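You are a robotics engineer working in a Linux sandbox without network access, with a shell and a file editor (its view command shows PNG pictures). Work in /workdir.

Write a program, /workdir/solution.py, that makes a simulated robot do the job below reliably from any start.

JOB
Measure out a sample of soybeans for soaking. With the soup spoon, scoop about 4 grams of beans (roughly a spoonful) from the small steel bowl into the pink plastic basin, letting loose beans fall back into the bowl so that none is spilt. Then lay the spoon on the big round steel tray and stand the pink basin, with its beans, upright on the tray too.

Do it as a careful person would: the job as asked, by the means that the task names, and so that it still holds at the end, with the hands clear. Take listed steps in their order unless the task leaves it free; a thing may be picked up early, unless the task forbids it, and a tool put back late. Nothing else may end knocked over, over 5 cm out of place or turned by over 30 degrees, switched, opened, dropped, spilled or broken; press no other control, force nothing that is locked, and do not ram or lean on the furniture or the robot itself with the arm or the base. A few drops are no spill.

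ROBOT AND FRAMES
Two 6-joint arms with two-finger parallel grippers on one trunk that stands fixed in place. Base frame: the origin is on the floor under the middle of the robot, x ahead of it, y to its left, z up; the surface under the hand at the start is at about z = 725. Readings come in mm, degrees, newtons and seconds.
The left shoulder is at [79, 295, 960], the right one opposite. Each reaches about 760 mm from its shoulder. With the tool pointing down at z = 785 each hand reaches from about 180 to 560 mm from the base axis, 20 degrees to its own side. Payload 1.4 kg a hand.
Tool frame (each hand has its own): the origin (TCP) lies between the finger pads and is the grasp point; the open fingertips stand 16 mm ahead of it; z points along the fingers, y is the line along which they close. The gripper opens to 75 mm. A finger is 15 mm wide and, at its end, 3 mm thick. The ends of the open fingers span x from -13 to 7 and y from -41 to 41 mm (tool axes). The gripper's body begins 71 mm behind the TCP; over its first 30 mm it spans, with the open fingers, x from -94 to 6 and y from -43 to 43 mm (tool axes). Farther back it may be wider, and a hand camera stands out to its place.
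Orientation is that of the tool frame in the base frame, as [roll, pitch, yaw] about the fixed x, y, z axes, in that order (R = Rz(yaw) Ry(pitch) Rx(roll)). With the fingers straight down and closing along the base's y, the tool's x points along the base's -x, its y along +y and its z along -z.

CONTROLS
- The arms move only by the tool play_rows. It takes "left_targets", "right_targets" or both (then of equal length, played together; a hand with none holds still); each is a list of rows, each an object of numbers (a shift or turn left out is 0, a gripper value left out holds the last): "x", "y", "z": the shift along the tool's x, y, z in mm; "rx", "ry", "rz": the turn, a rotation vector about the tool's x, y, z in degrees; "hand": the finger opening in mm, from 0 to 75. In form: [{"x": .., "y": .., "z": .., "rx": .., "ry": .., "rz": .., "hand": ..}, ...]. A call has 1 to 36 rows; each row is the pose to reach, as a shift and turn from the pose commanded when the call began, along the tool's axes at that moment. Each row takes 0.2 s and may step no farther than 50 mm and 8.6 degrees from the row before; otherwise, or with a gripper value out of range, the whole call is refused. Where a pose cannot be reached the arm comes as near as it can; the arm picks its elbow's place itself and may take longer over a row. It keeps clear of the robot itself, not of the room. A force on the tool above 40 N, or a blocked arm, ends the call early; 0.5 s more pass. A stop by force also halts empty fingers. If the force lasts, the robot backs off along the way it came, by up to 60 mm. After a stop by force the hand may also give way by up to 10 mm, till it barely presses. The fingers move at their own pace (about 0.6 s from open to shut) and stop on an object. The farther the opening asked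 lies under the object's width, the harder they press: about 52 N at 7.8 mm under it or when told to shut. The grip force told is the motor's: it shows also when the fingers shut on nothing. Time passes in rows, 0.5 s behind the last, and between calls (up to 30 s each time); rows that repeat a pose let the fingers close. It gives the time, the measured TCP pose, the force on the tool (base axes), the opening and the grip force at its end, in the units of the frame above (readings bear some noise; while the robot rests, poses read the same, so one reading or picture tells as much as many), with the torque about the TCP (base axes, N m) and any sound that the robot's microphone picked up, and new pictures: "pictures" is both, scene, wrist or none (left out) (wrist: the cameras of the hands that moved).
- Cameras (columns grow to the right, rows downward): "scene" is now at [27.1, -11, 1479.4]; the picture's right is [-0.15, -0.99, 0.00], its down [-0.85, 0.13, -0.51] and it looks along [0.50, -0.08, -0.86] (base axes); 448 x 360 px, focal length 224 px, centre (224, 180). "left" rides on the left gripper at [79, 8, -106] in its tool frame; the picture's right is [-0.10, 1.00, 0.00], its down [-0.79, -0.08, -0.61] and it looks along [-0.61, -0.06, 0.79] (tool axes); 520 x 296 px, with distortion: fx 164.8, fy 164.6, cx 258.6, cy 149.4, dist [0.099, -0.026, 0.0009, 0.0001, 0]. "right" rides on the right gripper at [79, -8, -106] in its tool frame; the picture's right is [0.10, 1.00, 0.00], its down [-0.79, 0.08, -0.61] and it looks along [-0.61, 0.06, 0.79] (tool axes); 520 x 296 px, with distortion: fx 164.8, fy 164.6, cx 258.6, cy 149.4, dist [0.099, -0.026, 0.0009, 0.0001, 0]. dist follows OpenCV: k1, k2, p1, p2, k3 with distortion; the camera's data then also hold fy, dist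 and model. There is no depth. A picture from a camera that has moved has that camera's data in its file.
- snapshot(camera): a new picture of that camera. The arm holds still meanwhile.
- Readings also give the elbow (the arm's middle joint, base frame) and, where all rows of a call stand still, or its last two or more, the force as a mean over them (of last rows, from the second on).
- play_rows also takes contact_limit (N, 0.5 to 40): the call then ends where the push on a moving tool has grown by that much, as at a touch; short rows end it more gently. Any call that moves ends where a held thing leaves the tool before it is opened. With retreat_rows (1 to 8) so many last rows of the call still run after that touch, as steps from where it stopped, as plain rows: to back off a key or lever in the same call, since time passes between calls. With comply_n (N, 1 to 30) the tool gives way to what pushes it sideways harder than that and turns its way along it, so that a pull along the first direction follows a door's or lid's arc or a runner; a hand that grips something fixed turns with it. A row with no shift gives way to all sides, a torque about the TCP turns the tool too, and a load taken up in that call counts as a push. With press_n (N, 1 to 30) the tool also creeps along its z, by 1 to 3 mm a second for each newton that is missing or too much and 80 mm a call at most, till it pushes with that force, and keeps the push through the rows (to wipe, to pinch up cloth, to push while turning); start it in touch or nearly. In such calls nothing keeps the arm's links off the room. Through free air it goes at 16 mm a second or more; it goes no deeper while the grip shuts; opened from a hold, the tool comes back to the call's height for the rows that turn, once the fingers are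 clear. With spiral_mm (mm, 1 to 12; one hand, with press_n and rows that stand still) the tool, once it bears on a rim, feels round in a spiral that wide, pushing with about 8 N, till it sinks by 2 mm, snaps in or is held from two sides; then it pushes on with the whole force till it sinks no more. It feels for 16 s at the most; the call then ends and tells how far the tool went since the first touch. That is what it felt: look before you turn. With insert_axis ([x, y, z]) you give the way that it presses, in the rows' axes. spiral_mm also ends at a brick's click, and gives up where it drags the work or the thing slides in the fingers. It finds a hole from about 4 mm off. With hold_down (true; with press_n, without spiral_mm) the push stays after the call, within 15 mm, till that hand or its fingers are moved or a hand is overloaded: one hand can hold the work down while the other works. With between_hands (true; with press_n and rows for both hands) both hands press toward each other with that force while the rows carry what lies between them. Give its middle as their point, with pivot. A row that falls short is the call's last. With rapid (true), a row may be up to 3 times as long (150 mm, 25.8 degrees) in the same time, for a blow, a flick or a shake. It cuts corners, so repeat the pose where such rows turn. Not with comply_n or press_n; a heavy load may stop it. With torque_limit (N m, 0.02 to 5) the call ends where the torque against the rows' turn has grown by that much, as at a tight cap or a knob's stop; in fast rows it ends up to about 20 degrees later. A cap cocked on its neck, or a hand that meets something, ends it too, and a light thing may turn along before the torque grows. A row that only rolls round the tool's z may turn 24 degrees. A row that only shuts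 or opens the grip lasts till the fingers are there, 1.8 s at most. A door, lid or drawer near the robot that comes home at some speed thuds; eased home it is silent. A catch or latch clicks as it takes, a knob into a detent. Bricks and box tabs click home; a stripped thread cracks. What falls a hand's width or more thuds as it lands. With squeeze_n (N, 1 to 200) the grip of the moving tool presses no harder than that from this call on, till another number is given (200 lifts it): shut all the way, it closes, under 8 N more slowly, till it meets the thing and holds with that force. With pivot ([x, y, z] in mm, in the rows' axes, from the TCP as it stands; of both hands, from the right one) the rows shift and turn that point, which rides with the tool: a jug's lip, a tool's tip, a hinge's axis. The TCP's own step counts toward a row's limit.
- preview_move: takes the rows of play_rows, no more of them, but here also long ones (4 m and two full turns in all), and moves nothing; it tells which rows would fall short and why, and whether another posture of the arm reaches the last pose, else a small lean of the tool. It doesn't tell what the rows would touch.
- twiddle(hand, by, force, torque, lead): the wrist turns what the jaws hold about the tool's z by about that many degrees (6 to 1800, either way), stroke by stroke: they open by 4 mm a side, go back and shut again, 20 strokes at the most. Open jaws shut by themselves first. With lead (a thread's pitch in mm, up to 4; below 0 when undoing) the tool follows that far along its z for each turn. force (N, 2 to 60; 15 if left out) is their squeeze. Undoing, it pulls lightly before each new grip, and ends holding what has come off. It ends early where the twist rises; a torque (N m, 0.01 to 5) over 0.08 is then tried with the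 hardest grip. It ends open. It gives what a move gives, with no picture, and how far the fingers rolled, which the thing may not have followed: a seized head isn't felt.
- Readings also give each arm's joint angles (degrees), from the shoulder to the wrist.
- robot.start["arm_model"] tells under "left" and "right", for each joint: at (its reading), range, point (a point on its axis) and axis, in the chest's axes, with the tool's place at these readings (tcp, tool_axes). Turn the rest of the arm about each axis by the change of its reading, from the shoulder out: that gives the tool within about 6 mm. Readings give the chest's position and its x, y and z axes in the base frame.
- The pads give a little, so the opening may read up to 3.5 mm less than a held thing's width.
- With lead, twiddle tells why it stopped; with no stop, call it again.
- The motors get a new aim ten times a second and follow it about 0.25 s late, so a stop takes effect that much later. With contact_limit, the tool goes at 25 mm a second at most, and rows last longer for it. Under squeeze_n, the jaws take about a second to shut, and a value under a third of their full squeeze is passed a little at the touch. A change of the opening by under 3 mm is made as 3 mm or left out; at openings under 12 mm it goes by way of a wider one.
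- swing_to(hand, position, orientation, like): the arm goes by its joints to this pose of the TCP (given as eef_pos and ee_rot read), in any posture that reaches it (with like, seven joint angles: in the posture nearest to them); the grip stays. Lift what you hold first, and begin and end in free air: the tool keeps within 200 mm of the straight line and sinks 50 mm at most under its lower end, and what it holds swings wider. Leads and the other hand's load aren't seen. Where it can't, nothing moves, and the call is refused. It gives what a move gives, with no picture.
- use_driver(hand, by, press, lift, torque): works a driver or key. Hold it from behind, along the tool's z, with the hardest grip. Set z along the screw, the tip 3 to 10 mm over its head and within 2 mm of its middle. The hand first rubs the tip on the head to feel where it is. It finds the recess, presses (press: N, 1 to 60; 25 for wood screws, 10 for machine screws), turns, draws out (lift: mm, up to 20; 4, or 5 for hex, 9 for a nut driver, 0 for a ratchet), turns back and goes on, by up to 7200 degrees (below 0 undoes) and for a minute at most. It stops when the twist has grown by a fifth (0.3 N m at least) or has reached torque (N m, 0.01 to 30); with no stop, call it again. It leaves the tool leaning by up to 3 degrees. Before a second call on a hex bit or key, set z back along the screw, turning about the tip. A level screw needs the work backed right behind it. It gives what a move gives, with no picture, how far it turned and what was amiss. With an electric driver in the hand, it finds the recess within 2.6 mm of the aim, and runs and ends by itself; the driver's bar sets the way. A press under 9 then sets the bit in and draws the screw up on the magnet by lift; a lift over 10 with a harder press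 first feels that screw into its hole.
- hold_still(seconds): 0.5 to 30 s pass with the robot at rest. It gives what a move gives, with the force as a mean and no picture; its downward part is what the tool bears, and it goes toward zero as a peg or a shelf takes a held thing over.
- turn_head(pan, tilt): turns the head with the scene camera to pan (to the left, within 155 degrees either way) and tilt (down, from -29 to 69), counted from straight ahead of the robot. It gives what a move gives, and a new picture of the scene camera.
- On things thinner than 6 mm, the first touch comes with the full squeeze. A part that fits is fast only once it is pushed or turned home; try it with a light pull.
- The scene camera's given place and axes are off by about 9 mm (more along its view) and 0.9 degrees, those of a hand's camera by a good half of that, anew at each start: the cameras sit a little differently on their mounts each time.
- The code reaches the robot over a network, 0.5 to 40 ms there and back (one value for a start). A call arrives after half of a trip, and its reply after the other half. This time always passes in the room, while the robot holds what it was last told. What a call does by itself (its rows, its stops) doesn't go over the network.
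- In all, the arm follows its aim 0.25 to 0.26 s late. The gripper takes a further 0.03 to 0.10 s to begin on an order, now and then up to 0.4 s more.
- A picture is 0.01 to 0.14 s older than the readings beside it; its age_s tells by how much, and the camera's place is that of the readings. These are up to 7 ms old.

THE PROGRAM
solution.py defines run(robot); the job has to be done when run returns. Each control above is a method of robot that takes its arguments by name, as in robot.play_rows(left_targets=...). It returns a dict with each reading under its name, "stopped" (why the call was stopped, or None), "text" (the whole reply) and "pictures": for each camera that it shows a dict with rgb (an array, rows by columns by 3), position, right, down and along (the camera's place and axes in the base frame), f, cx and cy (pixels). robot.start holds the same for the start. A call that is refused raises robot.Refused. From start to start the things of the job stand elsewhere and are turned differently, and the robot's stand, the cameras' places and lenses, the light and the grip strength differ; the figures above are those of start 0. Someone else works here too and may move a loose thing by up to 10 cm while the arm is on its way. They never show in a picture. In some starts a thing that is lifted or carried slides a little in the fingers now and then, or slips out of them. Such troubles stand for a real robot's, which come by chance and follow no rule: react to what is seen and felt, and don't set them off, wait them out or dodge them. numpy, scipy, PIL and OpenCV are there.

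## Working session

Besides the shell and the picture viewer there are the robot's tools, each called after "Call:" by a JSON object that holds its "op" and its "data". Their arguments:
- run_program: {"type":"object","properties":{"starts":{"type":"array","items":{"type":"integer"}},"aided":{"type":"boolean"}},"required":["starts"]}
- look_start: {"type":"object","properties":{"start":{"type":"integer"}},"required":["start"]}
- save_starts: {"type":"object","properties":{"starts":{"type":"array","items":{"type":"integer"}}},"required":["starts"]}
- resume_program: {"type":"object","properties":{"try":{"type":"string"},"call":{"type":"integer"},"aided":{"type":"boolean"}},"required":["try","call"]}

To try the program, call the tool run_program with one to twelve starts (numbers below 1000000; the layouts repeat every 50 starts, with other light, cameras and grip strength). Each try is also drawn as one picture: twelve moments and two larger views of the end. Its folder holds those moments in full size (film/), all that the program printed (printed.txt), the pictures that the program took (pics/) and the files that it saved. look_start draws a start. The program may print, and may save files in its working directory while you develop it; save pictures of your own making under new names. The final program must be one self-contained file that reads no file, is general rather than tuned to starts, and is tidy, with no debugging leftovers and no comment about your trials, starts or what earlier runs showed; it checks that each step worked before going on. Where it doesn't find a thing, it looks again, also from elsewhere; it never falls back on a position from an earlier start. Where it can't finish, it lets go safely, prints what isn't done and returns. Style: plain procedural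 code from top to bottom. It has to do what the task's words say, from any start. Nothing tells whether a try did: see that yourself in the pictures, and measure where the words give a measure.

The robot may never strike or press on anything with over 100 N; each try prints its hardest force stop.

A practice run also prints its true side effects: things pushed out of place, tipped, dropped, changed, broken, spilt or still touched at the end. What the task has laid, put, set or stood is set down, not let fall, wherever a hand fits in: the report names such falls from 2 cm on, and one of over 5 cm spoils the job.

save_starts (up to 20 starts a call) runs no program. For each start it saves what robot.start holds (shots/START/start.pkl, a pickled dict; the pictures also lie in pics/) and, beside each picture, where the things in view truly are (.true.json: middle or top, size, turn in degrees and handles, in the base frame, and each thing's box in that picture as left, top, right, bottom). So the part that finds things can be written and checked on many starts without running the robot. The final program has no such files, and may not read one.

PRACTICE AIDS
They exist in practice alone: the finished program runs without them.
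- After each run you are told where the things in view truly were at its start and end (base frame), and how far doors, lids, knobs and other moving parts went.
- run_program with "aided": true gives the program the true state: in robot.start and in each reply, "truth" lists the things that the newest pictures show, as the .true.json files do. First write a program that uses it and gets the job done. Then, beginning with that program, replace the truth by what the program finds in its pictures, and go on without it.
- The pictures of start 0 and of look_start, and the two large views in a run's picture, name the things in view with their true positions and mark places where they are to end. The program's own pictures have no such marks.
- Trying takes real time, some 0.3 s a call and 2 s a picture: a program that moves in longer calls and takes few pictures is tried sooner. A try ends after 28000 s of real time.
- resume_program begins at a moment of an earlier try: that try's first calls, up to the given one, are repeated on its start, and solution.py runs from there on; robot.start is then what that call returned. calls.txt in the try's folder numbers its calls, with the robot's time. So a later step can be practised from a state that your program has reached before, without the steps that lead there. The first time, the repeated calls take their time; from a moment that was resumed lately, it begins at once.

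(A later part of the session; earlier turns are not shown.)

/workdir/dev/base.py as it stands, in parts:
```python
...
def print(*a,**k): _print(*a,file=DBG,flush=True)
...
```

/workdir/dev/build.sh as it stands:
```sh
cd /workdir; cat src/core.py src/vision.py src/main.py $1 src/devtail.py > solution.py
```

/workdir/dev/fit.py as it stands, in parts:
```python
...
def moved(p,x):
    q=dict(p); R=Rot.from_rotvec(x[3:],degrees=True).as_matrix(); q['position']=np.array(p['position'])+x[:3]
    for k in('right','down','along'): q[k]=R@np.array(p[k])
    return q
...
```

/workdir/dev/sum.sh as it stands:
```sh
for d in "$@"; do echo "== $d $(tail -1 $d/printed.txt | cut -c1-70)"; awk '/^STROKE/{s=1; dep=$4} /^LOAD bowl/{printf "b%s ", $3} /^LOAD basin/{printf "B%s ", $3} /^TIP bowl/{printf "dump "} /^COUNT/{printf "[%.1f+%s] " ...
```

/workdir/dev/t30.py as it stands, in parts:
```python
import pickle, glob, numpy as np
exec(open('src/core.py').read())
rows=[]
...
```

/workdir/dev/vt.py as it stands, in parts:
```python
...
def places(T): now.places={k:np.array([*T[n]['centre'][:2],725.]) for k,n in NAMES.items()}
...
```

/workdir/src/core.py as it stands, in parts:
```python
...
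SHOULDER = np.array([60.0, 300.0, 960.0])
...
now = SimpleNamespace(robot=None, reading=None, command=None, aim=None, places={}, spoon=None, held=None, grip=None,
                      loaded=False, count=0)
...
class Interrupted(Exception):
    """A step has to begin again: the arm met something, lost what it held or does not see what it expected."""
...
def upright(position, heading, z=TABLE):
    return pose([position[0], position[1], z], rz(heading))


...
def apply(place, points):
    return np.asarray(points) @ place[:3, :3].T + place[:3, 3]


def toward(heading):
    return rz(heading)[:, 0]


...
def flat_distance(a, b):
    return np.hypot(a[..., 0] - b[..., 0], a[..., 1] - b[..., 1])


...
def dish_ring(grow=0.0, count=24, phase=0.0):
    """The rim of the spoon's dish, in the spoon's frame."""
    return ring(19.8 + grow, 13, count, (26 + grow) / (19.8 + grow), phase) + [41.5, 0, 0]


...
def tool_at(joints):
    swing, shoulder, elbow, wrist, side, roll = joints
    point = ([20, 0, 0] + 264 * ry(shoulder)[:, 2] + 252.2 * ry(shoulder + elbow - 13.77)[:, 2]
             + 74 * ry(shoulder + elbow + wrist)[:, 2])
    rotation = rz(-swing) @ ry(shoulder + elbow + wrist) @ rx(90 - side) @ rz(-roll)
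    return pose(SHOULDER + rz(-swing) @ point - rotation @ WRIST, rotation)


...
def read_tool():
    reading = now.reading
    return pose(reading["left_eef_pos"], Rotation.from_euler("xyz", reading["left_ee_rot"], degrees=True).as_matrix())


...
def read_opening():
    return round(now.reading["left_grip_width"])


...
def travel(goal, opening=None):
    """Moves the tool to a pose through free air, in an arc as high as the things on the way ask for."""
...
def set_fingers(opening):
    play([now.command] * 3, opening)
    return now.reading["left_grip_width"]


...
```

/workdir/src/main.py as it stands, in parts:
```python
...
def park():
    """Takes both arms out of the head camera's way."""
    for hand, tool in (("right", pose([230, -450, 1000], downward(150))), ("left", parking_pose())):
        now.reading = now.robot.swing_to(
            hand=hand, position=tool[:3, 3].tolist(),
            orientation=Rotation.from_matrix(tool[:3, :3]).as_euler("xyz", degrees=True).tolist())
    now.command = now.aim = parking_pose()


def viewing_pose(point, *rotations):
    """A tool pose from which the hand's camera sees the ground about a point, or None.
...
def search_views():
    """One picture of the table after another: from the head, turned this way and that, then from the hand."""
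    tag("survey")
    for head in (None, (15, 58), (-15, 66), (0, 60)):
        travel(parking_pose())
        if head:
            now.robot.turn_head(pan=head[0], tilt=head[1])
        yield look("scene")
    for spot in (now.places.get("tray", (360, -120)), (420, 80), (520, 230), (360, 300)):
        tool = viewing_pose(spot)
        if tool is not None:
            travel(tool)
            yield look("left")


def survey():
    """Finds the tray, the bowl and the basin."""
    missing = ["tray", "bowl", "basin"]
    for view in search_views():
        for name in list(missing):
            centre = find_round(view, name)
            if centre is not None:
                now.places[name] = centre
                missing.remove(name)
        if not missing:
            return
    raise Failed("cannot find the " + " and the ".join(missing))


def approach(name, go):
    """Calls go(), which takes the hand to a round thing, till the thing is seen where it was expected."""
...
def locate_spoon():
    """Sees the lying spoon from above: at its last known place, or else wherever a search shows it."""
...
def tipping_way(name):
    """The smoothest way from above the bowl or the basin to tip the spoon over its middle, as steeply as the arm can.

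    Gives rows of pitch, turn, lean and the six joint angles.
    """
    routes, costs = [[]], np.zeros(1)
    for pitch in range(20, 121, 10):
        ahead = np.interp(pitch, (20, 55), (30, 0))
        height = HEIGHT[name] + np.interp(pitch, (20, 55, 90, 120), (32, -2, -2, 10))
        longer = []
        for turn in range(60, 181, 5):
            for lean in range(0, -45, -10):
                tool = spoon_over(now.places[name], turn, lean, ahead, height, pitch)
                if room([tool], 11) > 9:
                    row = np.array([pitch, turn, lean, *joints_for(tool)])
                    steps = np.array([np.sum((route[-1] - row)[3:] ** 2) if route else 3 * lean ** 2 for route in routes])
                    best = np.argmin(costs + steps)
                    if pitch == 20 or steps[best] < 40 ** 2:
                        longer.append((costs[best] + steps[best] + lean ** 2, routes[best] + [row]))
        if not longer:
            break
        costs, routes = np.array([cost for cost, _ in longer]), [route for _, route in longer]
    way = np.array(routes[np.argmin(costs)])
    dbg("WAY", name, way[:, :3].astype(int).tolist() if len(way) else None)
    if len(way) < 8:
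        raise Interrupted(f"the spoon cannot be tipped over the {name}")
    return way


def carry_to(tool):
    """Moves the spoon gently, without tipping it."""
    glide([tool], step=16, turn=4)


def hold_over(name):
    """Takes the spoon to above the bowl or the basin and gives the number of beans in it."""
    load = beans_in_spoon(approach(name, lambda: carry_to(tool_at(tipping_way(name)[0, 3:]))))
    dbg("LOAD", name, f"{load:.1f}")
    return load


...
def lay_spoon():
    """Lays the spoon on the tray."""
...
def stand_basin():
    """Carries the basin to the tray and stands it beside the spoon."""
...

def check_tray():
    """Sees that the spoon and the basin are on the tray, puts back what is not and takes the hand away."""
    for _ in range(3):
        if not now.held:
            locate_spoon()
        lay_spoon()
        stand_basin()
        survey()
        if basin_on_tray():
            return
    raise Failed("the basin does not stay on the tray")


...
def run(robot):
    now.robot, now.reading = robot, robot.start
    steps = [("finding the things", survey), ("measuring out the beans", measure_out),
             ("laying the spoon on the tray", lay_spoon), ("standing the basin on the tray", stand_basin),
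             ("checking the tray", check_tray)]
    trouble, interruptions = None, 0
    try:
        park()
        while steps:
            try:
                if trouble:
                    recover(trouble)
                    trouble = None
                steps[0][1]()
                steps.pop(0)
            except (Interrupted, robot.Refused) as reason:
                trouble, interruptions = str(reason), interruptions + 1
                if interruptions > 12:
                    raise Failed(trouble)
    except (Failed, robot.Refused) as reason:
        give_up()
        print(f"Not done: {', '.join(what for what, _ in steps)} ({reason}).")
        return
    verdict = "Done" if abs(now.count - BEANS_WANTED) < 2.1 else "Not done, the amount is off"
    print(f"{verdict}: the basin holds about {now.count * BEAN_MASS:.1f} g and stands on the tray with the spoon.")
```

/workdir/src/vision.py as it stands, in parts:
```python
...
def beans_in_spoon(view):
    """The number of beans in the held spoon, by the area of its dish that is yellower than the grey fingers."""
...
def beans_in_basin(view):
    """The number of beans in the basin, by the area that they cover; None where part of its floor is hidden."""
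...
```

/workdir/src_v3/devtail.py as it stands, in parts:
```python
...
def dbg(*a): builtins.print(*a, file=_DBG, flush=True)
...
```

View /workdir/dev/m0.png

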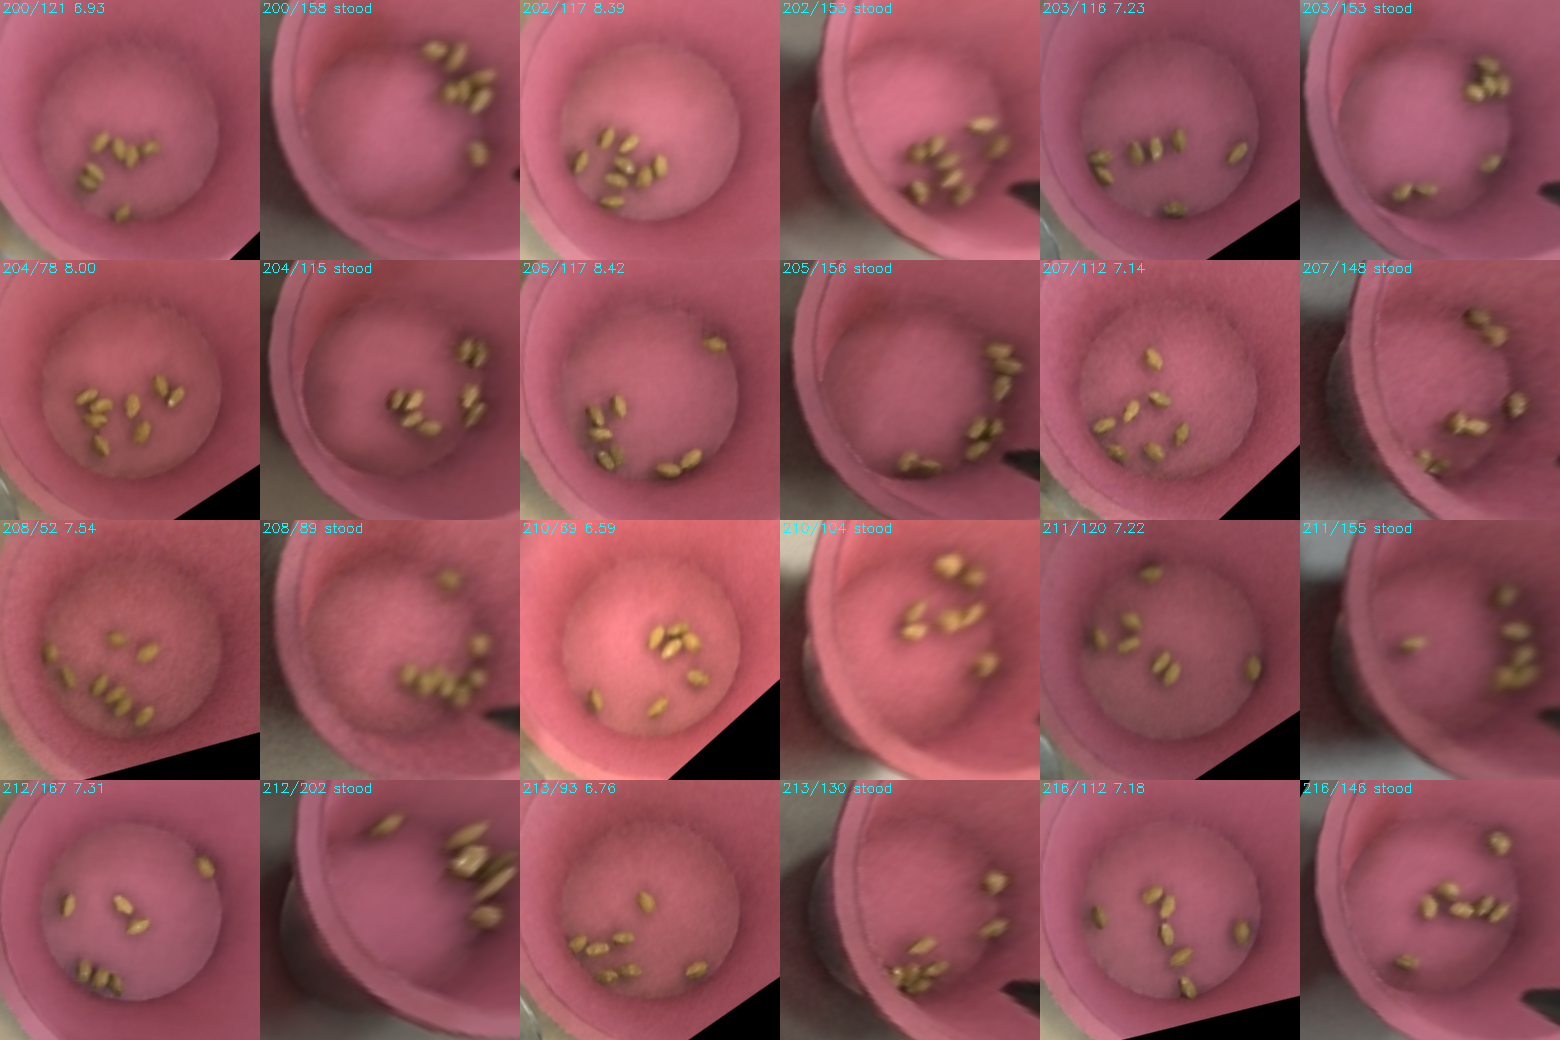

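```bash
cd /workdir && cat > dev/t35.py <<'E'
import pickle,glob,numpy as np,sys
n=0
for d in sorted(glob.glob('runs/02[2-9]_*')+glob.glob('runs/03*')):
    try: L=pickle.load(open(d+'/log.pkl','rb'))
    except Exception: continue
    last={}; ev=[]; t=0; w=75; n+=1; lastgrip=None
    for i,(tag,_,r) in enumerate(L):
        t=r.get('time_s',t) or t
        if r.get('left_grip_width') is not None:
            if w>25 and r['left_grip_width']<15: lastgrip=t
            w=r['left_grip_width']
        if r.get('stopped'): ev.append(f"stop@{t:.0f} {tag} {r['stopped'][28:62]}")
        for x in r.get('truth',[]):
            k=x['name']; c=np.array(x['centre'])
            if k in('soup spoon','steel bowl','plastic basin','round tray'):
                if k in last and np.linalg.norm(c-last[k][0])>20 and (lastgrip is None or k in('steel bowl','round tray') or (k=='plastic basin' and tag not in('carry','stood','basin lifted','survey','hover','recover'))):
                    ev.append(f"{k} moved {np.linalg.norm(c-last[k][0]):.0f} @{last[k][1]:.0f}-{t:.0f} {tag}")
                last[k]=(c,t)
    if ev: print(d[5:],ev[:5])
print(n)
E
python3 -W ignore dev/t35.py | cut -c1-260
```

```text
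024_start0 ['plastic basin moved 33 @357-359 pinch']
024_start3 ['plastic basin moved 33 @326-328 pinch', 'plastic basin moved 37 @339-341 stand']
024_start30 ['plastic basin moved 33 @380-382 pinch', 'plastic basin moved 33 @392-393 stand']
024_start36 ['plastic basin moved 38 @338-339 pinch', 'plastic basin moved 28 @347-348 stand']
024_start7 ['plastic basin moved 31 @378-380 pinch', 'plastic basin moved 25 @388-389 stand']
026_start17 ['soup spoon moved 63 @11-13 near', 'soup spoon moved 25 @13-14 near']
027_start101 ['plastic basin moved 43 @183-185 pinch', 'plastic basin moved 31 @195-196 stand']
027_start109 ['plastic basin moved 30 @286-288 pinch']
027_start114 ['plastic basin moved 34 @144-146 pinch', 'plastic basin moved 85 @155-158 stand']
027_start115 ['soup spoon moved 61 @12-14 near', 'plastic basin moved 21 @1018-1020 pinch', 'plastic basin moved 27 @1020-1022 pinch', 'plastic basin moved 25 @1033-1035 stand']
027_start125 ['plastic basin moved 44 @146-148 pinch', 'plastic basin moved 23 @160-162 stand']
027_start129 ['soup spoon moved 79 @10-12 near']
027_start133 ['plastic basin moved 40 @1012-1014 pinch', 'plastic basin moved 32 @1024-1026 stand']
027_start138 ['stop@36 grasp : the force on the tool passed its', 'plastic basin moved 36 @772-773 pinch', 'plastic basin moved 39 @784-786 stand']
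027_start142 ['plastic basin moved 21 @157-158 pinch', 'plastic basin moved 33 @158-160 pinch', 'plastic basin moved 26 @167-169 stand']
027_start148 ['soup spoon moved 55 @9-10 near', 'plastic basin moved 21 @191-192 pinch', 'plastic basin moved 34 @192-194 pinch', 'plastic basin moved 30 @204-206 stand']
028_start106 ['stop@49 grasp : the held thing left the tool; th']
028_start133 ['soup spoon moved 59 @11-12 near']
029_start106 ['soup spoon moved 78 @11-12 near', 'plastic basin moved 29 @206-208 pinch', 'plastic basin moved 21 @214-216 stand', 'plastic basin moved 40 @231-233 pinch', 'plastic basin moved 21 @240-242 stand']
029_start115 ['plastic basin moved 21 @177-178 pinch', 'plastic basin moved 26 @178-180 pinch', 'plastic basin moved 25 @191-192 stand']
029_start129 ['plastic basin moved 29 @205-207 pinch', 'plastic basin moved 22 @218-220 stand']
029_start133 ['plastic basin moved 39 @144-145 pinch', 'plastic basin moved 27 @155-157 stand']
029_start138 ['stop@57 lay : the arm was blocked (forearm on ', 'stop@70 lay ): the arm was blocked (forearm on', 'stop@84 lay : the arm was blocked (forearm on ', 'stop@98 lay : the arm was blocked (forearm on ', 'stop@110 lay ): the force on the tool passed 
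029_start146 ['plastic basin moved 29 @267-269 pinch', 'round tray moved 101 @272-274 carry', 'round tray moved 176 @274-277 carry', 'plastic basin moved 23 @280-281 stand', 'round tray moved 574 @280-281 stand']
030_start128 ['stop@24 grasp : the held thing left the tool; th', 'plastic basin moved 35 @274-275 pinch', 'plastic basin moved 25 @286-288 stand']
030_start130 ['plastic basin moved 29 @223-224 pinch', 'plastic basin moved 21 @235-236 stand']
030_start132 ['plastic basin moved 23 @260-261 pinch', 'plastic basin moved 30 @261-263 pinch', 'plastic basin moved 24 @274-275 stand']
030_start138 ['plastic basin moved 33 @239-241 pinch', 'plastic basin moved 26 @252-253 stand']
030_start147 ['plastic basin moved 35 @324-325 pinch', 'plastic basin moved 20 @336-337 stand']
031_start200 ['soup spoon moved 55 @34-35 near', 'soup spoon moved 20 @35-38 near', 'plastic basin moved 34 @274-276 pinch']
031_start202 ['stop@48 grasp : the held thing left the tool; th', 'plastic basin moved 37 @251-252 pinch']
031_start203 ['plastic basin moved 34 @289-291 pinch', 'plastic basin moved 27 @301-302 stand']
031_start204 ['soup spoon moved 71 @11-12 near', 'plastic basin moved 21 @183-184 pinch', 'plastic basin moved 32 @184-186 pinch']
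031_start205 ['plastic basin moved 20 @264-266 pinch', 'plastic basin moved 35 @266-267 pinch']
031_start207 ['soup spoon moved 68 @11-12 near', 'plastic basin moved 29 @248-250 pinch', 'plastic basin moved 21 @258-260 stand']
031_start208 ['soup spoon moved 56 @14-15 near', 'plastic basin moved 21 @114-116 pinch', 'plastic basin moved 33 @116-117 pinch', 'plastic basin moved 25 @128-129 stand']
031_start210 ['plastic basin moved 23 @153-154 pinch', 'plastic basin moved 30 @154-156 pinch', 'plastic basin moved 27 @168-169 stand']
031_start211 ['soup spoon moved 69 @14-15 near', 'plastic basin moved 32 @269-270 pinch', 'plastic basin moved 26 @282-283 stand']
031_start212 ['soup spoon moved 59 @10-11 near', 'plastic basin moved 30 @397-399 pinch', 'plastic basin moved 40 @410-412 stand']
031_start213 ['plastic basin moved 20 @220-222 pinch', 'plastic basin moved 35 @222-223 pinch']
031_start216 ['plastic basin moved 37 @246-248 pinch']
51
```

```bash
cd /workdir && python3 - <<'E'
def sub(path, old, new):
    s=open(path).read()
    assert s.count(old)==1, (path, old, s.count(old))
    open(path,'w').write(s.replace(old,new))
m='src/main.py'
sub(m,'''            hand=hand, position=tool[:3, 3].tolist(),
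''','''            hand=hand, position=tool[:3, 3].tolist(), like=list(now.reading[f"{hand}_joint angles"]),
''')
sub(m,'''    for spot in (now.places.get("tray", (360, -120)), (420, 80), (520, 230), (360, 300)):
        tool = viewing_pose(spot)
''','''    grid = [SHOULDER + distance * toward(heading) for heading in (-50, -20, 10) for distance in (500, 330)]
    for spot in [now.places["tray"]] + grid if "tray" in now.places else grid:
        tool = viewing_pose(spot)
''')
sub(m,'''def check_tray():
    """Sees that the spoon and the basin are on the tray, puts back what is not and takes the hand away."""
    for _ in range(3):
        if not now.held:
            locate_spoon()
        lay_spoon()
        stand_basin()
        survey()
''','''def recount():
    """Counts the beans in the basin once more with the empty hand, where its camera gets a clear view."""
    tool = viewing_pose(now.places["basin"])
    if tool is not None:
        tag("recount")
        travel(tool, opening=60)
        view, found = inspect(["basin"])
        count = beans_in_basin(view) if found else None
        dbg("RECOUNT", count, now.count)
        if count is not None:
            now.count = count


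def check_tray():
    """Sees that the spoon and the filled basin are on the tray, puts back what is not and takes the hand away."""
    for _ in range(3):
        if not now.held:
            locate_spoon()
        lay_spoon()
        stand_basin()
        recount()
        survey()
''')
sub(m,'''    now.robot, now.reading = robot, robot.start
''','''    now.robot, now.reading = robot, robot.start
    now.command = now.aim = read_tool()
''')
s=open('dev/sum.sh').read().replace('/^SPOT/','/^RECOUNT/{printf "re=%.1f ", $2} /^SPOT/'); open('dev/sum.sh','w').write(s)
E
cat > dev/inject.py <<'E'


# practice only: open the fingers once to test the recovery
_inspect = inspect; _state = dict(done=False, carry=0, loads=0)
def inspect(*a, **k):
    mode = {420: "lift", 470: "carry1", 500: "carry2", 508: "lift", 520: "spoon"}.get(
        round([t for t in now.robot.r.start["truth"] if t["name"] == "steel bowl"][0]["centre"][0]), "carry1")
    if not _state["done"]:
        _state["carry"] += _TAG[0] == "carry"
        _state["loads"] += _TAG[0] == "at bowl" and now.loaded
        if ((mode == "lift" and _TAG[0] == "basin lifted") or (mode == "carry1" and _state["carry"] == 1)
                or (mode == "carry2" and _state["carry"] == 2) or (mode == "spoon" and _state["loads"] == 1)):
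            _state["done"] = True; dbg("INJECT", mode)
            set_fingers(read_opening() + 22)
            raise Interrupted("the held thing left the tool")
    return _inspect(*a, **k)
E
sh dev/build.sh; python3 -W ignore dev/dry3.py 0 9 30 32 46 jit | cut -c1-200; sh dev/build.sh dev/inject.py
```

```text
0 175s cpu5 (11, 'grasp') relay 1 st  67 0 -0.5 ([20, 80, 0], [110, 115, 0]) ([20, 70, 0], [120, 140, 0]) tray  25. pinch  0 1 0 20 h  779.0 [] []
9 148s cpu3 (14, 'lay') relay 0 st  70 -5 -0.5 ([20, 70, 0], [120, 140, 0]) ([20, 60, -10], [120, 120, -10]) tray  15. pinch  -15 -1 0 20 h  779.0 [] []
30 178s cpu3 (17, 'scoop') relay 1 st  73 -20 -0.5 ([20, 60, -10], [120, 140, 0]) ([20, 65, -10], [120, 135, 0]) tray  13. pinch  0 1 0 20 h  779.0 [] []
32 188s cpu4 (11, 'grasp') relay 1 st  70 -5 -0.5 ([20, 70, 0], [120, 140, 0]) ([20, 65, 0], [120, 125, -10]) tray  19. pinch  0 1 0 20 h  779.0 ['RECOVER there is no room to take the spoon'] []
46 181s cpu4 (17, 'lay') relay 1 st  67 0 -0.5 ([20, 80, 0], [110, 115, 0]) ([20, 70, -20], [120, 135, 0]) tray  13. pinch  0 1 0 20 h  779.0 [] []
```

```bash
cd /workdir && grep -c "INJECT" solution.py && python3 -c "compile(open('solution.py').read(),'s','exec')"
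```

```text
1
```

Call:
{"op": "run_program", "data": {"starts": [204,213,203,210], "aided": true}}

```text
start 204: the program ran to its end; ended at 334 s after 175 calls; force stops 0; side effects: none; picture: runs/032_start204/film.png
truly, at the start (base frame, mm): soup spoon middle [351.0, 330.0, 731.0], turned -117.0 degrees; steel bowl middle [420.0, 100.0, 755.0], turned 90.0 degrees; plastic basin middle [529.0, 253.0, 751.0], turned -99.0 degrees; round tray middle [360.0, -128.0, 735.0], turned 90.0 degrees
truly, at the end (base frame, mm): soup spoon middle [402.0, -112.0, 735.0], turned 102.0 degrees; steel bowl middle [420.0, 100.0, 755.0], turned 90.0 degrees; plastic basin middle [384.0, -55.0, 755.0], turned -128.0 degrees; round tray middle [360.0, -128.0, 735.0], turned 90.0 degrees; tea cup middle [402.0, -569.0, 781.0], turned 90.0 degrees; tea cup middle [408.0, -645.0, 781.0], turned 90.0 degrees; tea cup middle [473.0, -648.0, 781.0], turned 90.0 degrees; tea tray middle [515.0, -500.0, 742.0], turned 87.0 degrees; teapot lid middle [568.0, -616.0, 888.0], turned -120.0 degrees; teapot middle [570.0, -613.0, 818.0], turned -120.0 degrees
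Done: the basin holds about 4.3 g and stands on the tray with the spoon.

start 213: the program ran to its end; ended at 377 s after 191 calls; force stops 0; side effects: none; picture: runs/032_start213/film.png
truly, at the start (base frame, mm): soup spoon middle [256.0, 231.0, 731.0], turned 105.0 degrees; steel bowl middle [470.0, 50.0, 755.0], turned 90.0 degrees; plastic basin middle [554.0, 230.0, 751.0], turned 57.0 degrees; round tray middle [410.0, -178.0, 735.0], turned 90.0 degrees
truly, at the end (base frame, mm): soup spoon middle [368.0, -198.0, 735.0], turned -30.0 degrees; steel bowl middle [470.0, 50.0, 755.0], turned 90.0 degrees; plastic basin middle [325.0, -158.0, 755.0], turned 12.0 degrees; round tray middle [410.0, -178.0, 735.0], turned 90.0 degrees; tea cup middle [452.0, -619.0, 781.0], turned 90.0 degrees; tea cup middle [458.0, -695.0, 781.0], turned 90.0 degrees; tea tray middle [565.0, -550.0, 742.0], turned 87.0 degrees; tea cup middle [523.0, -698.0, 781.0], turned 90.0 degrees
Done: the basin holds about 3.6 g and stands on the tray with the spoon.

start 203: the program ran to its end; ended at 382 s after 212 calls; force stops 0; side effects: none; picture: runs/032_start203/film.png
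truly, at the start (base frame, mm): soup spoon middle [304.0, 124.0, 731.0], turned -172.0 degrees; steel bowl middle [500.0, 57.0, 755.0], turned -179.0 degrees; plastic basin middle [578.0, 238.0, 751.0], turned 6.0 degrees; round tray middle [410.0, -228.0, 735.0], turned 90.0 degrees
truly, at the end (base frame, mm): soup spoon middle [440.0, -206.0, 735.0], turned 95.0 degrees; steel bowl middle [500.0, 57.0, 755.0], turned -179.0 degrees; plastic basin middle [365.0, -292.0, 755.0], turned -27.0 degrees; round tray middle [410.0, -227.0, 735.0], turned 90.0 degrees; tea cup middle [451.0, -669.0, 781.0], turned 90.0 degrees; tea cup middle [458.0, -745.0, 781.0], turned 90.0 degrees; tea tray middle [565.0, -600.0, 742.0], turned 87.0 degrees
Done: the basin holds about 4.4 g and stands on the tray with the spoon.

start 210: the program ran to its end; ended at 123 s after 76 calls; force stops 0; side effects: none; picture: runs/032_start210/film.png
truly, at the start (base frame, mm): soup spoon middle [448.0, 219.0, 731.0], turned 55.0 degrees; steel bowl middle [520.0, 0.0, 755.0], turned 90.0 degrees; plastic basin middle [629.0, 197.0, 751.0], turned -137.0 degrees; round tray middle [460.0, -228.0, 735.0], turned 90.0 degrees
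truly, at the end (base frame, mm): soup spoon middle [485.0, -32.0, 783.0], turned 143.0 degrees; steel bowl middle [520.0, 0.0, 755.0], turned 90.0 degrees; plastic basin middle [629.0, 197.0, 751.0], turned -137.0 degrees; round tray middle [460.0, -228.0, 735.0], turned 90.0 degrees; tea cup middle [501.0, -669.0, 781.0], turned 90.0 degrees
Not done: measuring out the beans, laying the spoon on the tray, standing the basin on the tray, checking the tray (cannot find the spoon).
```

```bash
cd /workdir && sh dev/build.sh; sh dev/sum.sh runs/032*; for s in 204 213 203; do echo == $s; sed -n '/INJECT/,$p' runs/032_start$s/dbg.txt | grep -v "want\|snapshot" | cut -c1-150 | grep "INJECT\|round basin\|round tray\|PINCH\|ROUTE\|spoon \|confirm\|RECO\|grip\|stand" | head -42; done
```

```text
== runs/032_start203 Done: the basin holds about 4.4 g and stands on the tray with the spoo
g <the spoon has swung in the fingers> relay g [0.0+0.1] |0| b2.6 B2.3 [2.0+0.0] |1| b2.5 B2.5 [4.3+0.0] |2| b0.1 |5| b1.2 B1.0 [5.4+0.0] |7| b4.9 dump b4.7 |4| b7.3 dump b1.2 |3| b4.6 dump b1.1 |2| b3.9 B3.9 [7.3+1.1] FINAL 7.3 p p <the held thing left the tool> p p p p re=8.1 
== runs/032_start204 Done: the basin holds about 4.3 g and stands on the tray with the spoo
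g g [0.0+0.0] |0| b5.5 B4.7 [3.4+0.0] |-2| b0.0 |1| b0.0 |4| b0.0 |7| b1.1 B0.8 [4.2+0.0] |9| b2.4 B2.3 [6.4+0.0] |10| b4.5 dump b0.0 |7| b1.1 B1.1 [7.5+0.0] FINAL 7.5 p p <the held thing left the tool> p p re=7.9 
== runs/032_start210 Not done: measuring out the beans, laying the spoon on the tray, stand
g relay g [0.0+0.0] |0| <the held thing left the tool> 
== runs/032_start213 Done: the basin holds about 3.6 g and stands on the tray with the spoo
g g relay g [0.0+0.0] |0| b2.1 B1.7 [1.9+0.0] |1| b0.0 |4| b1.2 B0.9 [2.8+0.0] |7| b1.2 B1.0 [3.7+0.0] |9| b1.2 B1.0 [4.8+1.0] |11| b6.6 dump b1.3 |8| b3.7 B3.3 [6.6+1.1] FINAL 6.6 p p <the held thing left the tool> p p re=6.7 
== 204
INJECT lift
RECOVER the held thing left the tool
   round tray [ 386.6 -118.7  725. ] 0.83 0.81 1.00
   round basin [551.4 269.8 725. ] 0.96 0.89 1.00
PINCH 0 1 0 20
   round basin [534.3 258.  733.2] 0.76 0.86 0.86
PINCH 0 1 0 20
   round basin [533.6 256.2 733.9] 0.62 0.83 0.82
   grip [ 2.9 -0.4 -2.6] [  2.5 -15.2   7.9] 0.79 0.58
ROUTE [[520.0, 264.0, 788.0], [624.0, 143.0, 788.0], [588.0, 36.0, 788.0], [531.0, -63.0, 788.0], [376.0, -60.0, 788.0]]
   grip [-1.6 -0.3  2.3] [-1.4 -1.7  0.3] 0.82 0.58
   round tray [395.3   8.  726.9] 0.02 0.21 0.24
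   grip [-0.3  0.4  0.3] [-0.2 -0.3  0.1] 0.83 0.58
   round tray [ 364.2 -141.7  731.6] 0.06 0.61 0.26
   grip [-0.7 -0.3 -1.3] [ 0.3  0.3 -0.1] 0.83 0.58
   round tray [ 358.7 -150.8  743.3] 0.13 0.64 0.31
[161] play_rows stand t=308.4 p=[340.0, -27.3, 846.0] F=[-0.9, 0.2, 0.9] w=9.0
[162] play_rows stand t=309.4 p=[337.3, -27.5, 829.6] F=[-0.1, -0.6, 1.7] w=9.0
[163] play_rows stand t=310.7 p=[338.7, -26.8, 816.3] F=[-1.5, 0.8, 1.8] w=9.0
[164] play_rows stand t=311.6 p=[336.7, -27.4, 809.9] F=[-1.8, 2.8, 1.7] w=9.0
[165] play_rows stand t=312.6 p=[341.5, -32.1, 807.6] F=[2.2, -1.8, 3.2] w=9.0
[166] play_rows stand t=313.5 p=[345.0, -34.3, 805.3] F=[-3.0, 3.0, 5.0] w=9.0
[167] play_rows stand t=315.3 p=[344.7, -34.9, 806.2] F=[0.2, -0.1, -1.1] w=34.0
[168] play_rows stand t=317.4 p=[319.2, -4.2, 874.2] F=[0.1, -1.1, -2.2] w=34.0
   round tray [ 361.2 -147.9  745.3] 0.28 0.72 0.45
   round basin [387.4 -68.5 742.1] 0.59 0.85 0.85
   round tray [ 355.4 -147.3  731.5] 0.27 0.69 0.46
   round basin [379.5 -67.9 730. ] 0.78 0.87 0.86
   spoon None 0.35
   confirm [ 411.2 -137.1  710.3   15.6] 0.40 1.00
   round basin [380.4 -68.  733.4] 0.69 0.86 0.71
RECOUNT 7.910271 7.5399427
   round tray [ 387.  -117.9  725. ] 0.85 0.83 1.00
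   round basin [409.1 -45.1 725. ] 0.96 0.89 1.00
== 213
INJECT carry1
RECOVER the held thing left the tool
   round tray [ 379.4 -160.2  725. ] 0.64 0.62 1.00
   round basin [593.4  89.1 725. ] 0.92 0.87 1.00
PINCH -15 1 0 20
   round basin [619.8  83.6 729. ] 0.72 0.85 0.78
PINCH -15 1 0 20
   round basin [619.9  81.7 727.5] 0.74 0.83 0.82
   grip [-1.1 -1.5 -0.4] [ 4.3 -7.   4.5] 0.81 0.58
ROUTE [[619.0, 86.0, 781.0], [593.0, -18.0, 781.0], [517.0, -94.0, 781.0], [431.0, -153.0, 781.0], [319.0, -160.0, 781.0]]
   grip [-0.6  1.4 -1. ] [-0.2 -0.3  1.2] 0.81 0.59
   round tray [455.8 -35.8 724.5] 0.05 0.34 0.18
   grip [0.2 0.6 0. ] [ 0.2 -0.3  0.6] 0.80 0.58
   round tray [ 406.  -195.9  734.3] 0.07 0.51 0.22
   grip [-1.3  0.4 -0.9] [-0.3 -0.3  0.1] 0.80 0.60
   round tray [ 407.5 -188.5  730.7] 0.09 0.58 0.48
[177] play_rows stand t=351.0 p=[303.5, -101.7, 825.9] F=[-0.4, 0.1, 1.3] w=10.6
[178] play_rows stand t=351.9 p=[301.6, -102.5, 809.7] F=[-1.0, 1.7, 2.5] w=10.6
[179] play_rows stand t=353.3 p=[301.6, -100.1, 793.2] F=[-0.1, 0.2, 1.3] w=10.8
[180] play_rows stand t=354.2 p=[302.4, -102.7, 788.5] F=[2.9, -4.0, 0.1] w=10.8
[181] play_rows stand t=355.1 p=[303.9, -105.1, 785.9] F=[0.5, -0.3, 2.3] w=10.8
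[182] play_rows stand t=356.1 p=[306.4, -109.1, 783.6] F=[-0.9, -0.2, 2.9] w=10.8
[183] play_rows stand t=357.4 p=[303.4, -105.1, 775.8] F=[-1.2, 1.4, 1.4] w=33.7
[184] play_rows stand t=359.5 p=[297.8, -72.4, 854.3] F=[2.6, -3.8, -1.4] w=33.7
   round tray [ 410.4 -185.1  734. ] 0.32 0.66 0.60
   round basin [ 323.6 -165.7  734.7] 0.64 0.84 0.84
   round tray [ 410.5 -185.2  724. ] 0.30 0.64 0.43
   round basin [ 324.6 -162.9  728.3] 0.69 0.85 0.76
   spoon None 0.35
   confirm [ 379.1 -232.7  725.2 -117. ] 0.31 1.00
   round basin [ 325.6 -159.9  727.1] 0.70 0.84 0.75
RECOUNT 6.7201614 6.625565
   round tray [ 379.9 -160.3  725. ] 0.64 0.61 1.00
   round basin [ 304.3 -146.9  725. ] 0.91 0.87 1.00
== 203
INJECT carry2
RECOVER the held thing left the tool
   round tray [ 412.7 -215.2  725. ] 0.75 0.77 1.00
   round basin [333.4  50.2 725. ] 0.92 0.87 1.00
PINCH 0 1 15 20
   round basin [323.8  31.9 731.4] 0.67 0.83 0.83
PINCH 0 1 15 20
   round basin [323.2  33.5 728.1] 0.65 0.80 0.79
   grip [ 1.   0.6 -8.6] [  3.8 -11.7   5.2] 0.82 0.58
[175] play_rows stand t=331.3 p=[269.8, 82.4, 814.6] F=[2.8, -0.5, -2.0] w=10.2
[176] play_rows stand t=332.2 p=[269.2, 84.3, 797.1] F=[-0.6, -1.0, 2.1] w=10.2
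[177] play_rows stand t=333.6 p=[266.9, 83.1, 783.4] F=[0.4, 1.3, 2.0] w=10.2
[178] play_rows stand t=334.5 p=[269.2, 84.9, 776.2] F=[-0.2, 0.3, 1.9] w=10.2
[179] play_rows stand t=335.4 p=[267.6, 84.8, 769.2] F=[0.7, 0.6, 3.3] w=10.2
[180] play_rows stand t=336.3 p=[272.2, 80.4, 767.0] F=[-3.1, 3.2, 4.1] w=10.2
[181] play_rows stand t=337.0 p=[272.7, 80.0, 766.6] F=[-2.0, 1.7, 2.4] w=10.2
[182] play_rows stand t=338.3 p=[273.0, 79.6, 766.3] F=[0.1, 0.5, 3.3] w=34.2
[183] play_rows stand t=340.5 p=[254.5, 121.7, 837.5] F=[3.2, -3.6, -2.9] w=34.2
   round basin [314.7  44.1 726.7] 0.65 0.81 0.79
PINCH 15 1 15 6
   round basin [314.1  40.4 725.5] 0.71 0.85 0.83
PINCH 15 1 15 6
   round basin [315.3  41.8 725.1] 0.65 0.83 0.80
   grip [ 2.2 -5.4 -8.8] [  4.3 -12.6   2.5] 0.81 0.57
ROUTE [[308.0, 52.0, 779.0], [340.0, -24.0, 779.0], [363.0, -105.0, 779.0], [374.0, -191.0, 779.0], [375.0, -280.0, 779.0]]
   grip [-0.1 -0.3 -1.1] [-0.1 -3.  -0.5] 0.82 0.56
   grip [-0.8  0.2 -0.9] [ 0.6  0.4 -0.3] 0.82 0.57
   round tray [ 386.7 -239.3  727.3] 0.25 0.56 0.36
   grip [ 0.1  0.4 -0.1] [ 0.4 -0.1  0.3] 0.81 0.57
   round tray [ 392.1 -233.3  725.3] 0.30 0.57 0.44
[201] play_rows stand t=359.0 p=[309.3, -258.3, 821.2] F=[3.2, -5.3, -2.4] w=9.3
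[202] play_rows stand t=359.9 p=[310.1, -261.5, 813.6] F=[-0.1, -0.4, 2.0] w=9.3
[203] play_rows stand t=361.2 p=[309.6, -260.2, 798.4] F=[0.6, 0.0, 1.2] w=9.3
[204] play_rows stand t=362.5 p=[309.2, -260.2, 797.6] F=[-1.9, 2.4, 1.4] w=34.2
[205] play_rows stand t=364.6 p=[286.4, -216.3, 864.9] F=[5.0, -7.2, -2.9] w=34.2
   round tray [ 394.7 -233.7  730.5] 0.42 0.60 0.58
   round basin [ 350.8 -297.5  729. ] 0.63 0.82 0.78
   round tray [ 407.2 -235.3  724.9] 0.35 0.67 0.49
   round basin [ 368.5 -295.2  733.8] 0.64 0.84 0.72
   spoon [ 441.7 -209.2  729.2    5.9] 0.54
   round basin [ 366.9 -296.4  733.8] 0.77 0.85 0.84
RECOUNT 8.118483 7.262564
```

View /workdir/runs/032_start204/film.png

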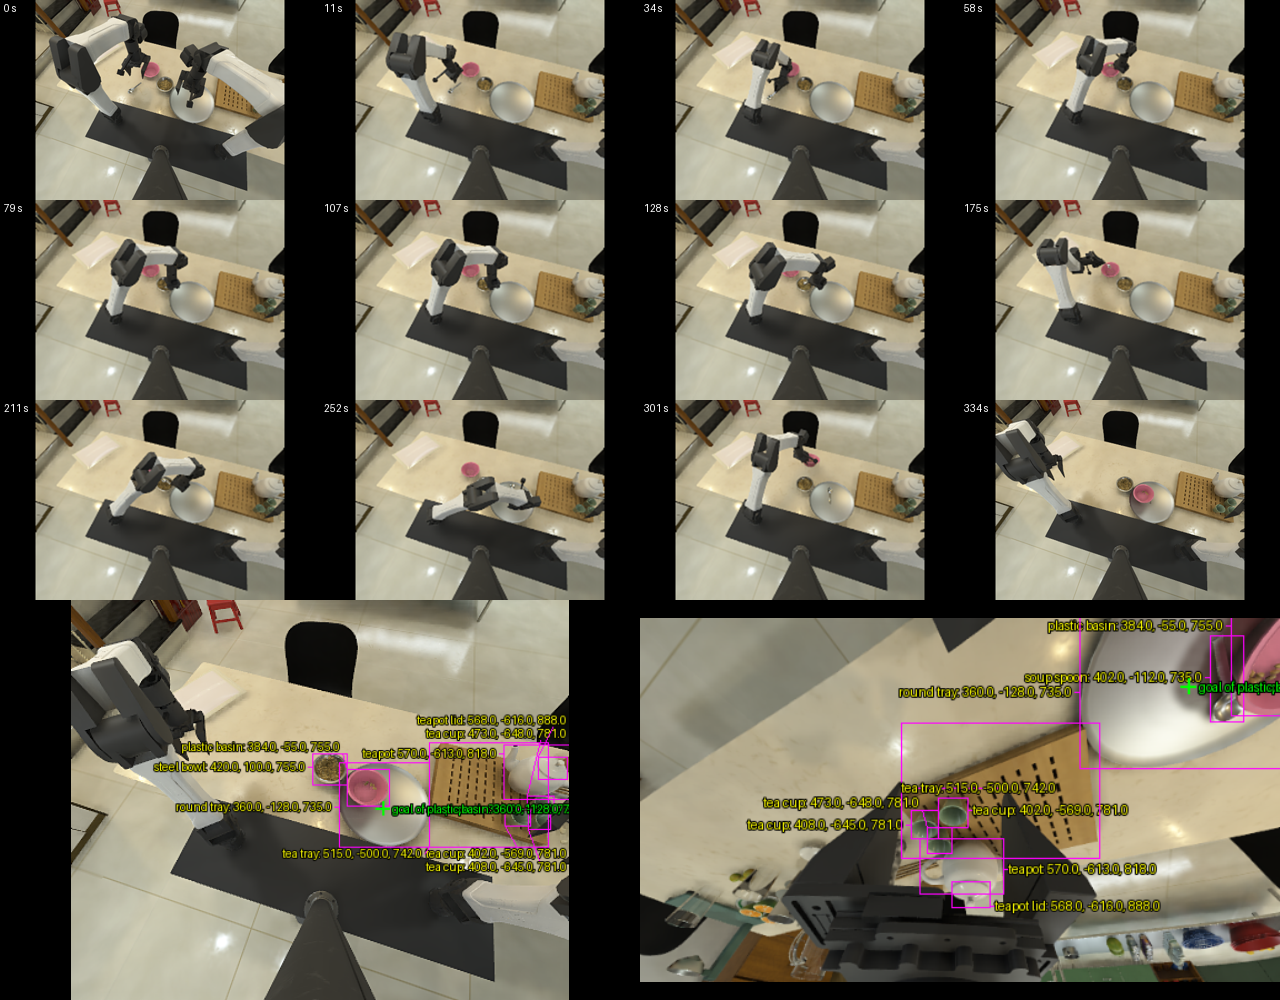

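```bash
cd /workdir && cat > dev/t36.py <<'E'
import pickle,glob,re,numpy as np
exec(open('src/core.py').read())
np.set_printoptions(precision=0,suppress=True)
for d in sorted(glob.glob('runs/029_*')+glob.glob('runs/03*')):
    txt=open(d+'/dbg.txt').read()
    if 'ROUTE' not in txt or d.endswith('029_start146'): continue
    L=pickle.load(open(d+'/log.pkl','rb')); T={}
    for _,_,r in L: T.update({t['name']:t for t in r.get('truth',[])})
    part=txt[txt.rindex('ROUTE'):]; goal=np.array(eval(part.split('\n')[0][6:])[-1])[:2]
    i=int(re.search(r'\[(\d+)\] play',part).group(1)); old=L[i][1]['tray'][:2]
    pre=part[:part.index('play_rows stand')]; j=int(re.findall(r'\[(\d+)\] $',pre)[-1]); used=L[j][1]['tray'][:2]
    m=re.findall(r'round tray \[(.*?)\] (\S+) (\S+) (\S+)',pre)
    new=np.array(m[-1][0].split(),float) if m else None
    b,t,s=(np.array(T[k]['centre'][:2]) for k in('plastic basin','round tray','soup spoon'))
    e=b-t-(goal-old)
    sk=apply(upright(s,T['soup spoon']['yaw']-90),np.concatenate([dish_ring(),[(x,y,0) for x in range(-67,20,5) for y in(-5,5)]]))
    print(d[5:],'off',round(np.linalg.norm(b-t)),'gap',round(flat_distance(sk,b).min()),'err',e,'used',used-old,'| with last',None if new is None else (e+new[:2]-used,new[2],m[-1][1:]))
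E
python3 -W ignore dev/t36.py
```

```text
029_start106 off 78 gap 63 err [-7.  4.] used [-2. -0.] | with last (array([-7.,  4.]), np.float64(723.7), ('0.29', '0.66', '0.38'))
029_start115 off 75 gap 73 err [ 6. -5.] used [4. 4.] | with last (array([ 6., -5.]), np.float64(731.8), ('0.31', '0.71', '0.44'))
029_start129 off 77 gap 76 err [-13.  17.] used [  4. -14.] | with last (array([-13.,  17.]), np.float64(724.2), ('0.25', '0.49', '0.36'))
029_start133 off 80 gap 69 err [-11.   2.] used [7. 9.] | with last (array([-11.,   2.]), np.float64(720.4), ('0.33', '0.66', '0.48'))
030_start128 off 74 gap 65 err [-2.  5.] used [ 9. -0.] | with last (array([-2.,  5.]), np.float64(720.3), ('0.36', '0.63', '0.47'))
030_start130 off 61 gap 69 err [-2.  1.] used [0. 0.] | with last (array([-14.,   9.]), np.float64(725.6), ('0.24', '0.65', '0.32'))
030_start132 off 58 gap 83 err [ 9. -7.] used [ 7. -6.] | with last (array([ 9., -7.]), np.float64(726.7), ('0.27', '0.61', '0.36'))
030_start138 off 67 gap 74 err [-2.  9.] used [7. 6.] | with last (array([-2.,  8.]), np.float64(725.1), ('0.28', '0.66', '0.38'))
030_start147 off 80 gap 79 err [-9.  2.] used [-5.  8.] | with last (array([-9.,  2.]), np.float64(734.6), ('0.32', '0.61', '0.46'))
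031_start200 off 72 gap 79 err [4. 3.] used [0. 0.] | with last (array([11., -7.]), np.float64(730.2), ('0.22', '0.66', '0.32'))
031_start202 off 73 gap 78 err [2. 2.] used [0. 0.] | with last (array([ 3., -4.]), np.float64(727.8), ('0.22', '0.66', '0.32'))
031_start203 off 77 gap 59 err [-3.  1.] used [-11.  14.] | with last (array([-3.,  1.]), np.float64(710.2), ('0.26', '0.62', '0.38'))
031_start204 off 79 gap 83 err [ 2. -5.] used [0. 0.] | with last (array([  4., -10.]), np.float64(730.2), ('0.21', '0.65', '0.35'))
031_start205 off 74 gap 91 err [6. 0.] used [ 2. 12.] | with last (array([6., 0.]), np.float64(722.5), ('0.25', '0.60', '0.38'))
031_start207 off 66 gap 68 err [-7. 11.] used [0. 0.] | with last (array([-4., 10.]), np.float64(717.4), ('0.21', '0.54', '0.33'))
031_start208 off 83 gap 82 err [  4. -11.] used [ 9. 14.] | with last (array([  4., -11.]), np.float64(719.0), ('0.34', '0.59', '0.51'))
031_start210 off 68 gap 60 err [7. 0.] used [0. 0.] | with last (array([  6., -11.]), np.float64(721.8), ('0.22', '0.52', '0.31'))
031_start211 off 73 gap 79 err [ 4. -2.] used [-1. 10.] | with last (array([ 4., -2.]), np.float64(729.4), ('0.36', '0.74', '0.46'))
031_start212 off 85 gap 90 err [ 13. -11.] used [0. 0.] | with last (array([ 15., -13.]), np.float64(737.5), ('0.23', '0.65', '0.33'))
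031_start213 off 75 gap 80 err [ 2. -7.] used [0. 0.] | with last (array([  1., -13.]), np.float64(732.0), ('0.10', '0.45', '0.22'))
031_start216 off 48 gap 71 err [23. -3.] used [0. 0.] | with last (array([ 5., -9.]), np.float64(735.7), ('0.19', '0.64', '0.22'))
032_start203 off 79 gap 76 err [-7. -0.] used [-21. -18.] | with last (array([-7., -0.]), np.float64(725.3), ('0.30', '0.57', '0.44'))
032_start204 off 77 gap 54 err [35. 14.] used [0. 0.] | with last (array([  7., -18.]), np.float64(743.3), ('0.13', '0.64', '0.31'))
032_start213 off 87 gap 52 err [-25.  20.] used [0. 0.] | with last (array([ 4., -8.]), np.float64(730.7), ('0.09', '0.58', '0.48'))
```

```bash
cd /workdir && python3 - <<'E'
def sub(path, old, new):
    s=open(path).read()
    assert s.count(old)==1, (path, old, s.count(old))
    open(path,'w').write(s.replace(old,new))
m='src/main.py'
sub(m,'''    """Finds the tray, the bowl and the basin."""
''','''    """Finds the tray, the bowl and the basin. A place known from nearer by stands unless the thing has moved."""
''')
sub(m,'''            if centre is not None:
                now.places[name] = centre
                missing.remove(name)
''','''            if centre is not None:
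                missing.remove(name)
                if name not in now.places or flat_distance(centre, now.places[name]) > 55:
                    now.places[name] = centre
''')
sub(m,'''                    steps = np.array([np.sum((route[-1] - row)[3:] ** 2) if route else 3 * lean ** 2 for route in routes])
''','''                    steps = np.array([np.sum((route[-1] - row)[3:] ** 2) if route else 3 * lean ** 2
                                      for route in routes])
''')
sub(m,'''    """Sees that the spoon and the filled basin are on the tray, puts back what is not and takes the hand away."""''','''    """Sees that the spoon and the filled basin are on the tray, puts back what is not and takes the hand away."""''')
sub(m,'''    load = beans_in_spoon(approach(name, lambda: carry_to(tool_at(tipping_way(name)[0, 3:]))))
    dbg("LOAD", name, f"{load:.1f}")
    return load
''','''    view = approach(name, lambda: carry_to(tool_at(tipping_way(name)[0, 3:])))
    dbg("LOAD", name, f"{beans_in_spoon(view):.1f}")
    return beans_in_spoon(view)
''')
E
cat > dev/final.py <<'E'
import re,sys
text=''.join(open(f'/workdir/src/{n}.py').read().rstrip('\n')+'\n\n\n' for n in('core','vision','main'))
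lines=[l for l in text.split('\n') if not re.match(r'\s*(dbg|tag)\(',l)]
text=re.sub(r'\n{4,}','\n\n\n','\n'.join(lines)).rstrip('\n')+'\n'
compile(text,'solution','exec')
assert not re.search(r'\b(dbg|tag|debug|truth|open)\(|now\.debug|truth',text)
for i,l in enumerate(text.split('\n'),1):
    if len(l)>120: print('long',i,len(l),l.strip()[:60])
open(sys.argv[1],'w').write(text)
E
python3 dev/final.py /tmp/final.py; python3 -m pyflakes /tmp/final.py 2>&1 | head; wc /tmp/final.py; sed -n 1,45p /tmp/final.py
```

```text
python3.13: No module named pyflakes
 1224  6952 53699 /tmp/final.py
from functools import lru_cache
from types import SimpleNamespace

import cv2
import numpy as np
from scipy import ndimage
from scipy.spatial.transform import Rotation

# Lengths are in mm and angles in degrees. A pose is a 4 x 4 matrix.
TABLE = 725.0
TRAY_FLOOR = TABLE + 4

# The round things: the rim's height and the radii of its clear edges, the outer one first.
HEIGHT = {"bowl": 60.0, "basin": 51.0, "tray": 19.0}
RADII = {"bowl": (68.0, 60.0), "basin": (77.0,), "tray": (171.0,)}
BASIN_FLOOR, BASIN_SLOPE = 49.0, 22.0

# The spoon's frame lies under its middle, x toward the dish and z up.
TIP = np.array([67.5, 0.0, 13.0])

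# A bean's mass in grams and the area that it covers.
BEAN_MASS, BEAN_AREA = 0.54, 56.0
BEANS_WANTED = 4 / BEAN_MASS

# The left arm: its shoulder, its joints' ranges less a margin and their lag by friction, and in the tool's frame
# its wrist and its camera.
SHOULDER = np.array([60.0, 300.0, 960.0])
LOWEST = np.array([-145, -85, 28, -86, 10, -116.0])
HIGHEST = np.array([170, 115, 172, 86, 170, 116.0])
LAG = np.array([0.2, 0.65, 0.5, 0.3, 0.25, 0.25])
WRIST = np.array([-44.0, 0.0, -166.5])
CAMERA = np.array([79.0, 8.0, -106.0])

# What is known: the last reading, the commanded and the wanted tool pose, the round things' places, the lying
# spoon's pose, the name of what is held, the tool's pose in that thing's frame, whether the spoon has loose beans
# in it and how many beans the basin holds.
now = SimpleNamespace(robot=None, reading=None, command=None, aim=None, places={}, spoon=None, held=None, grip=None,
                      loaded=False, count=0)


class Failed(Exception):
    """The job cannot go on."""


class Interrupted(Exception):
```

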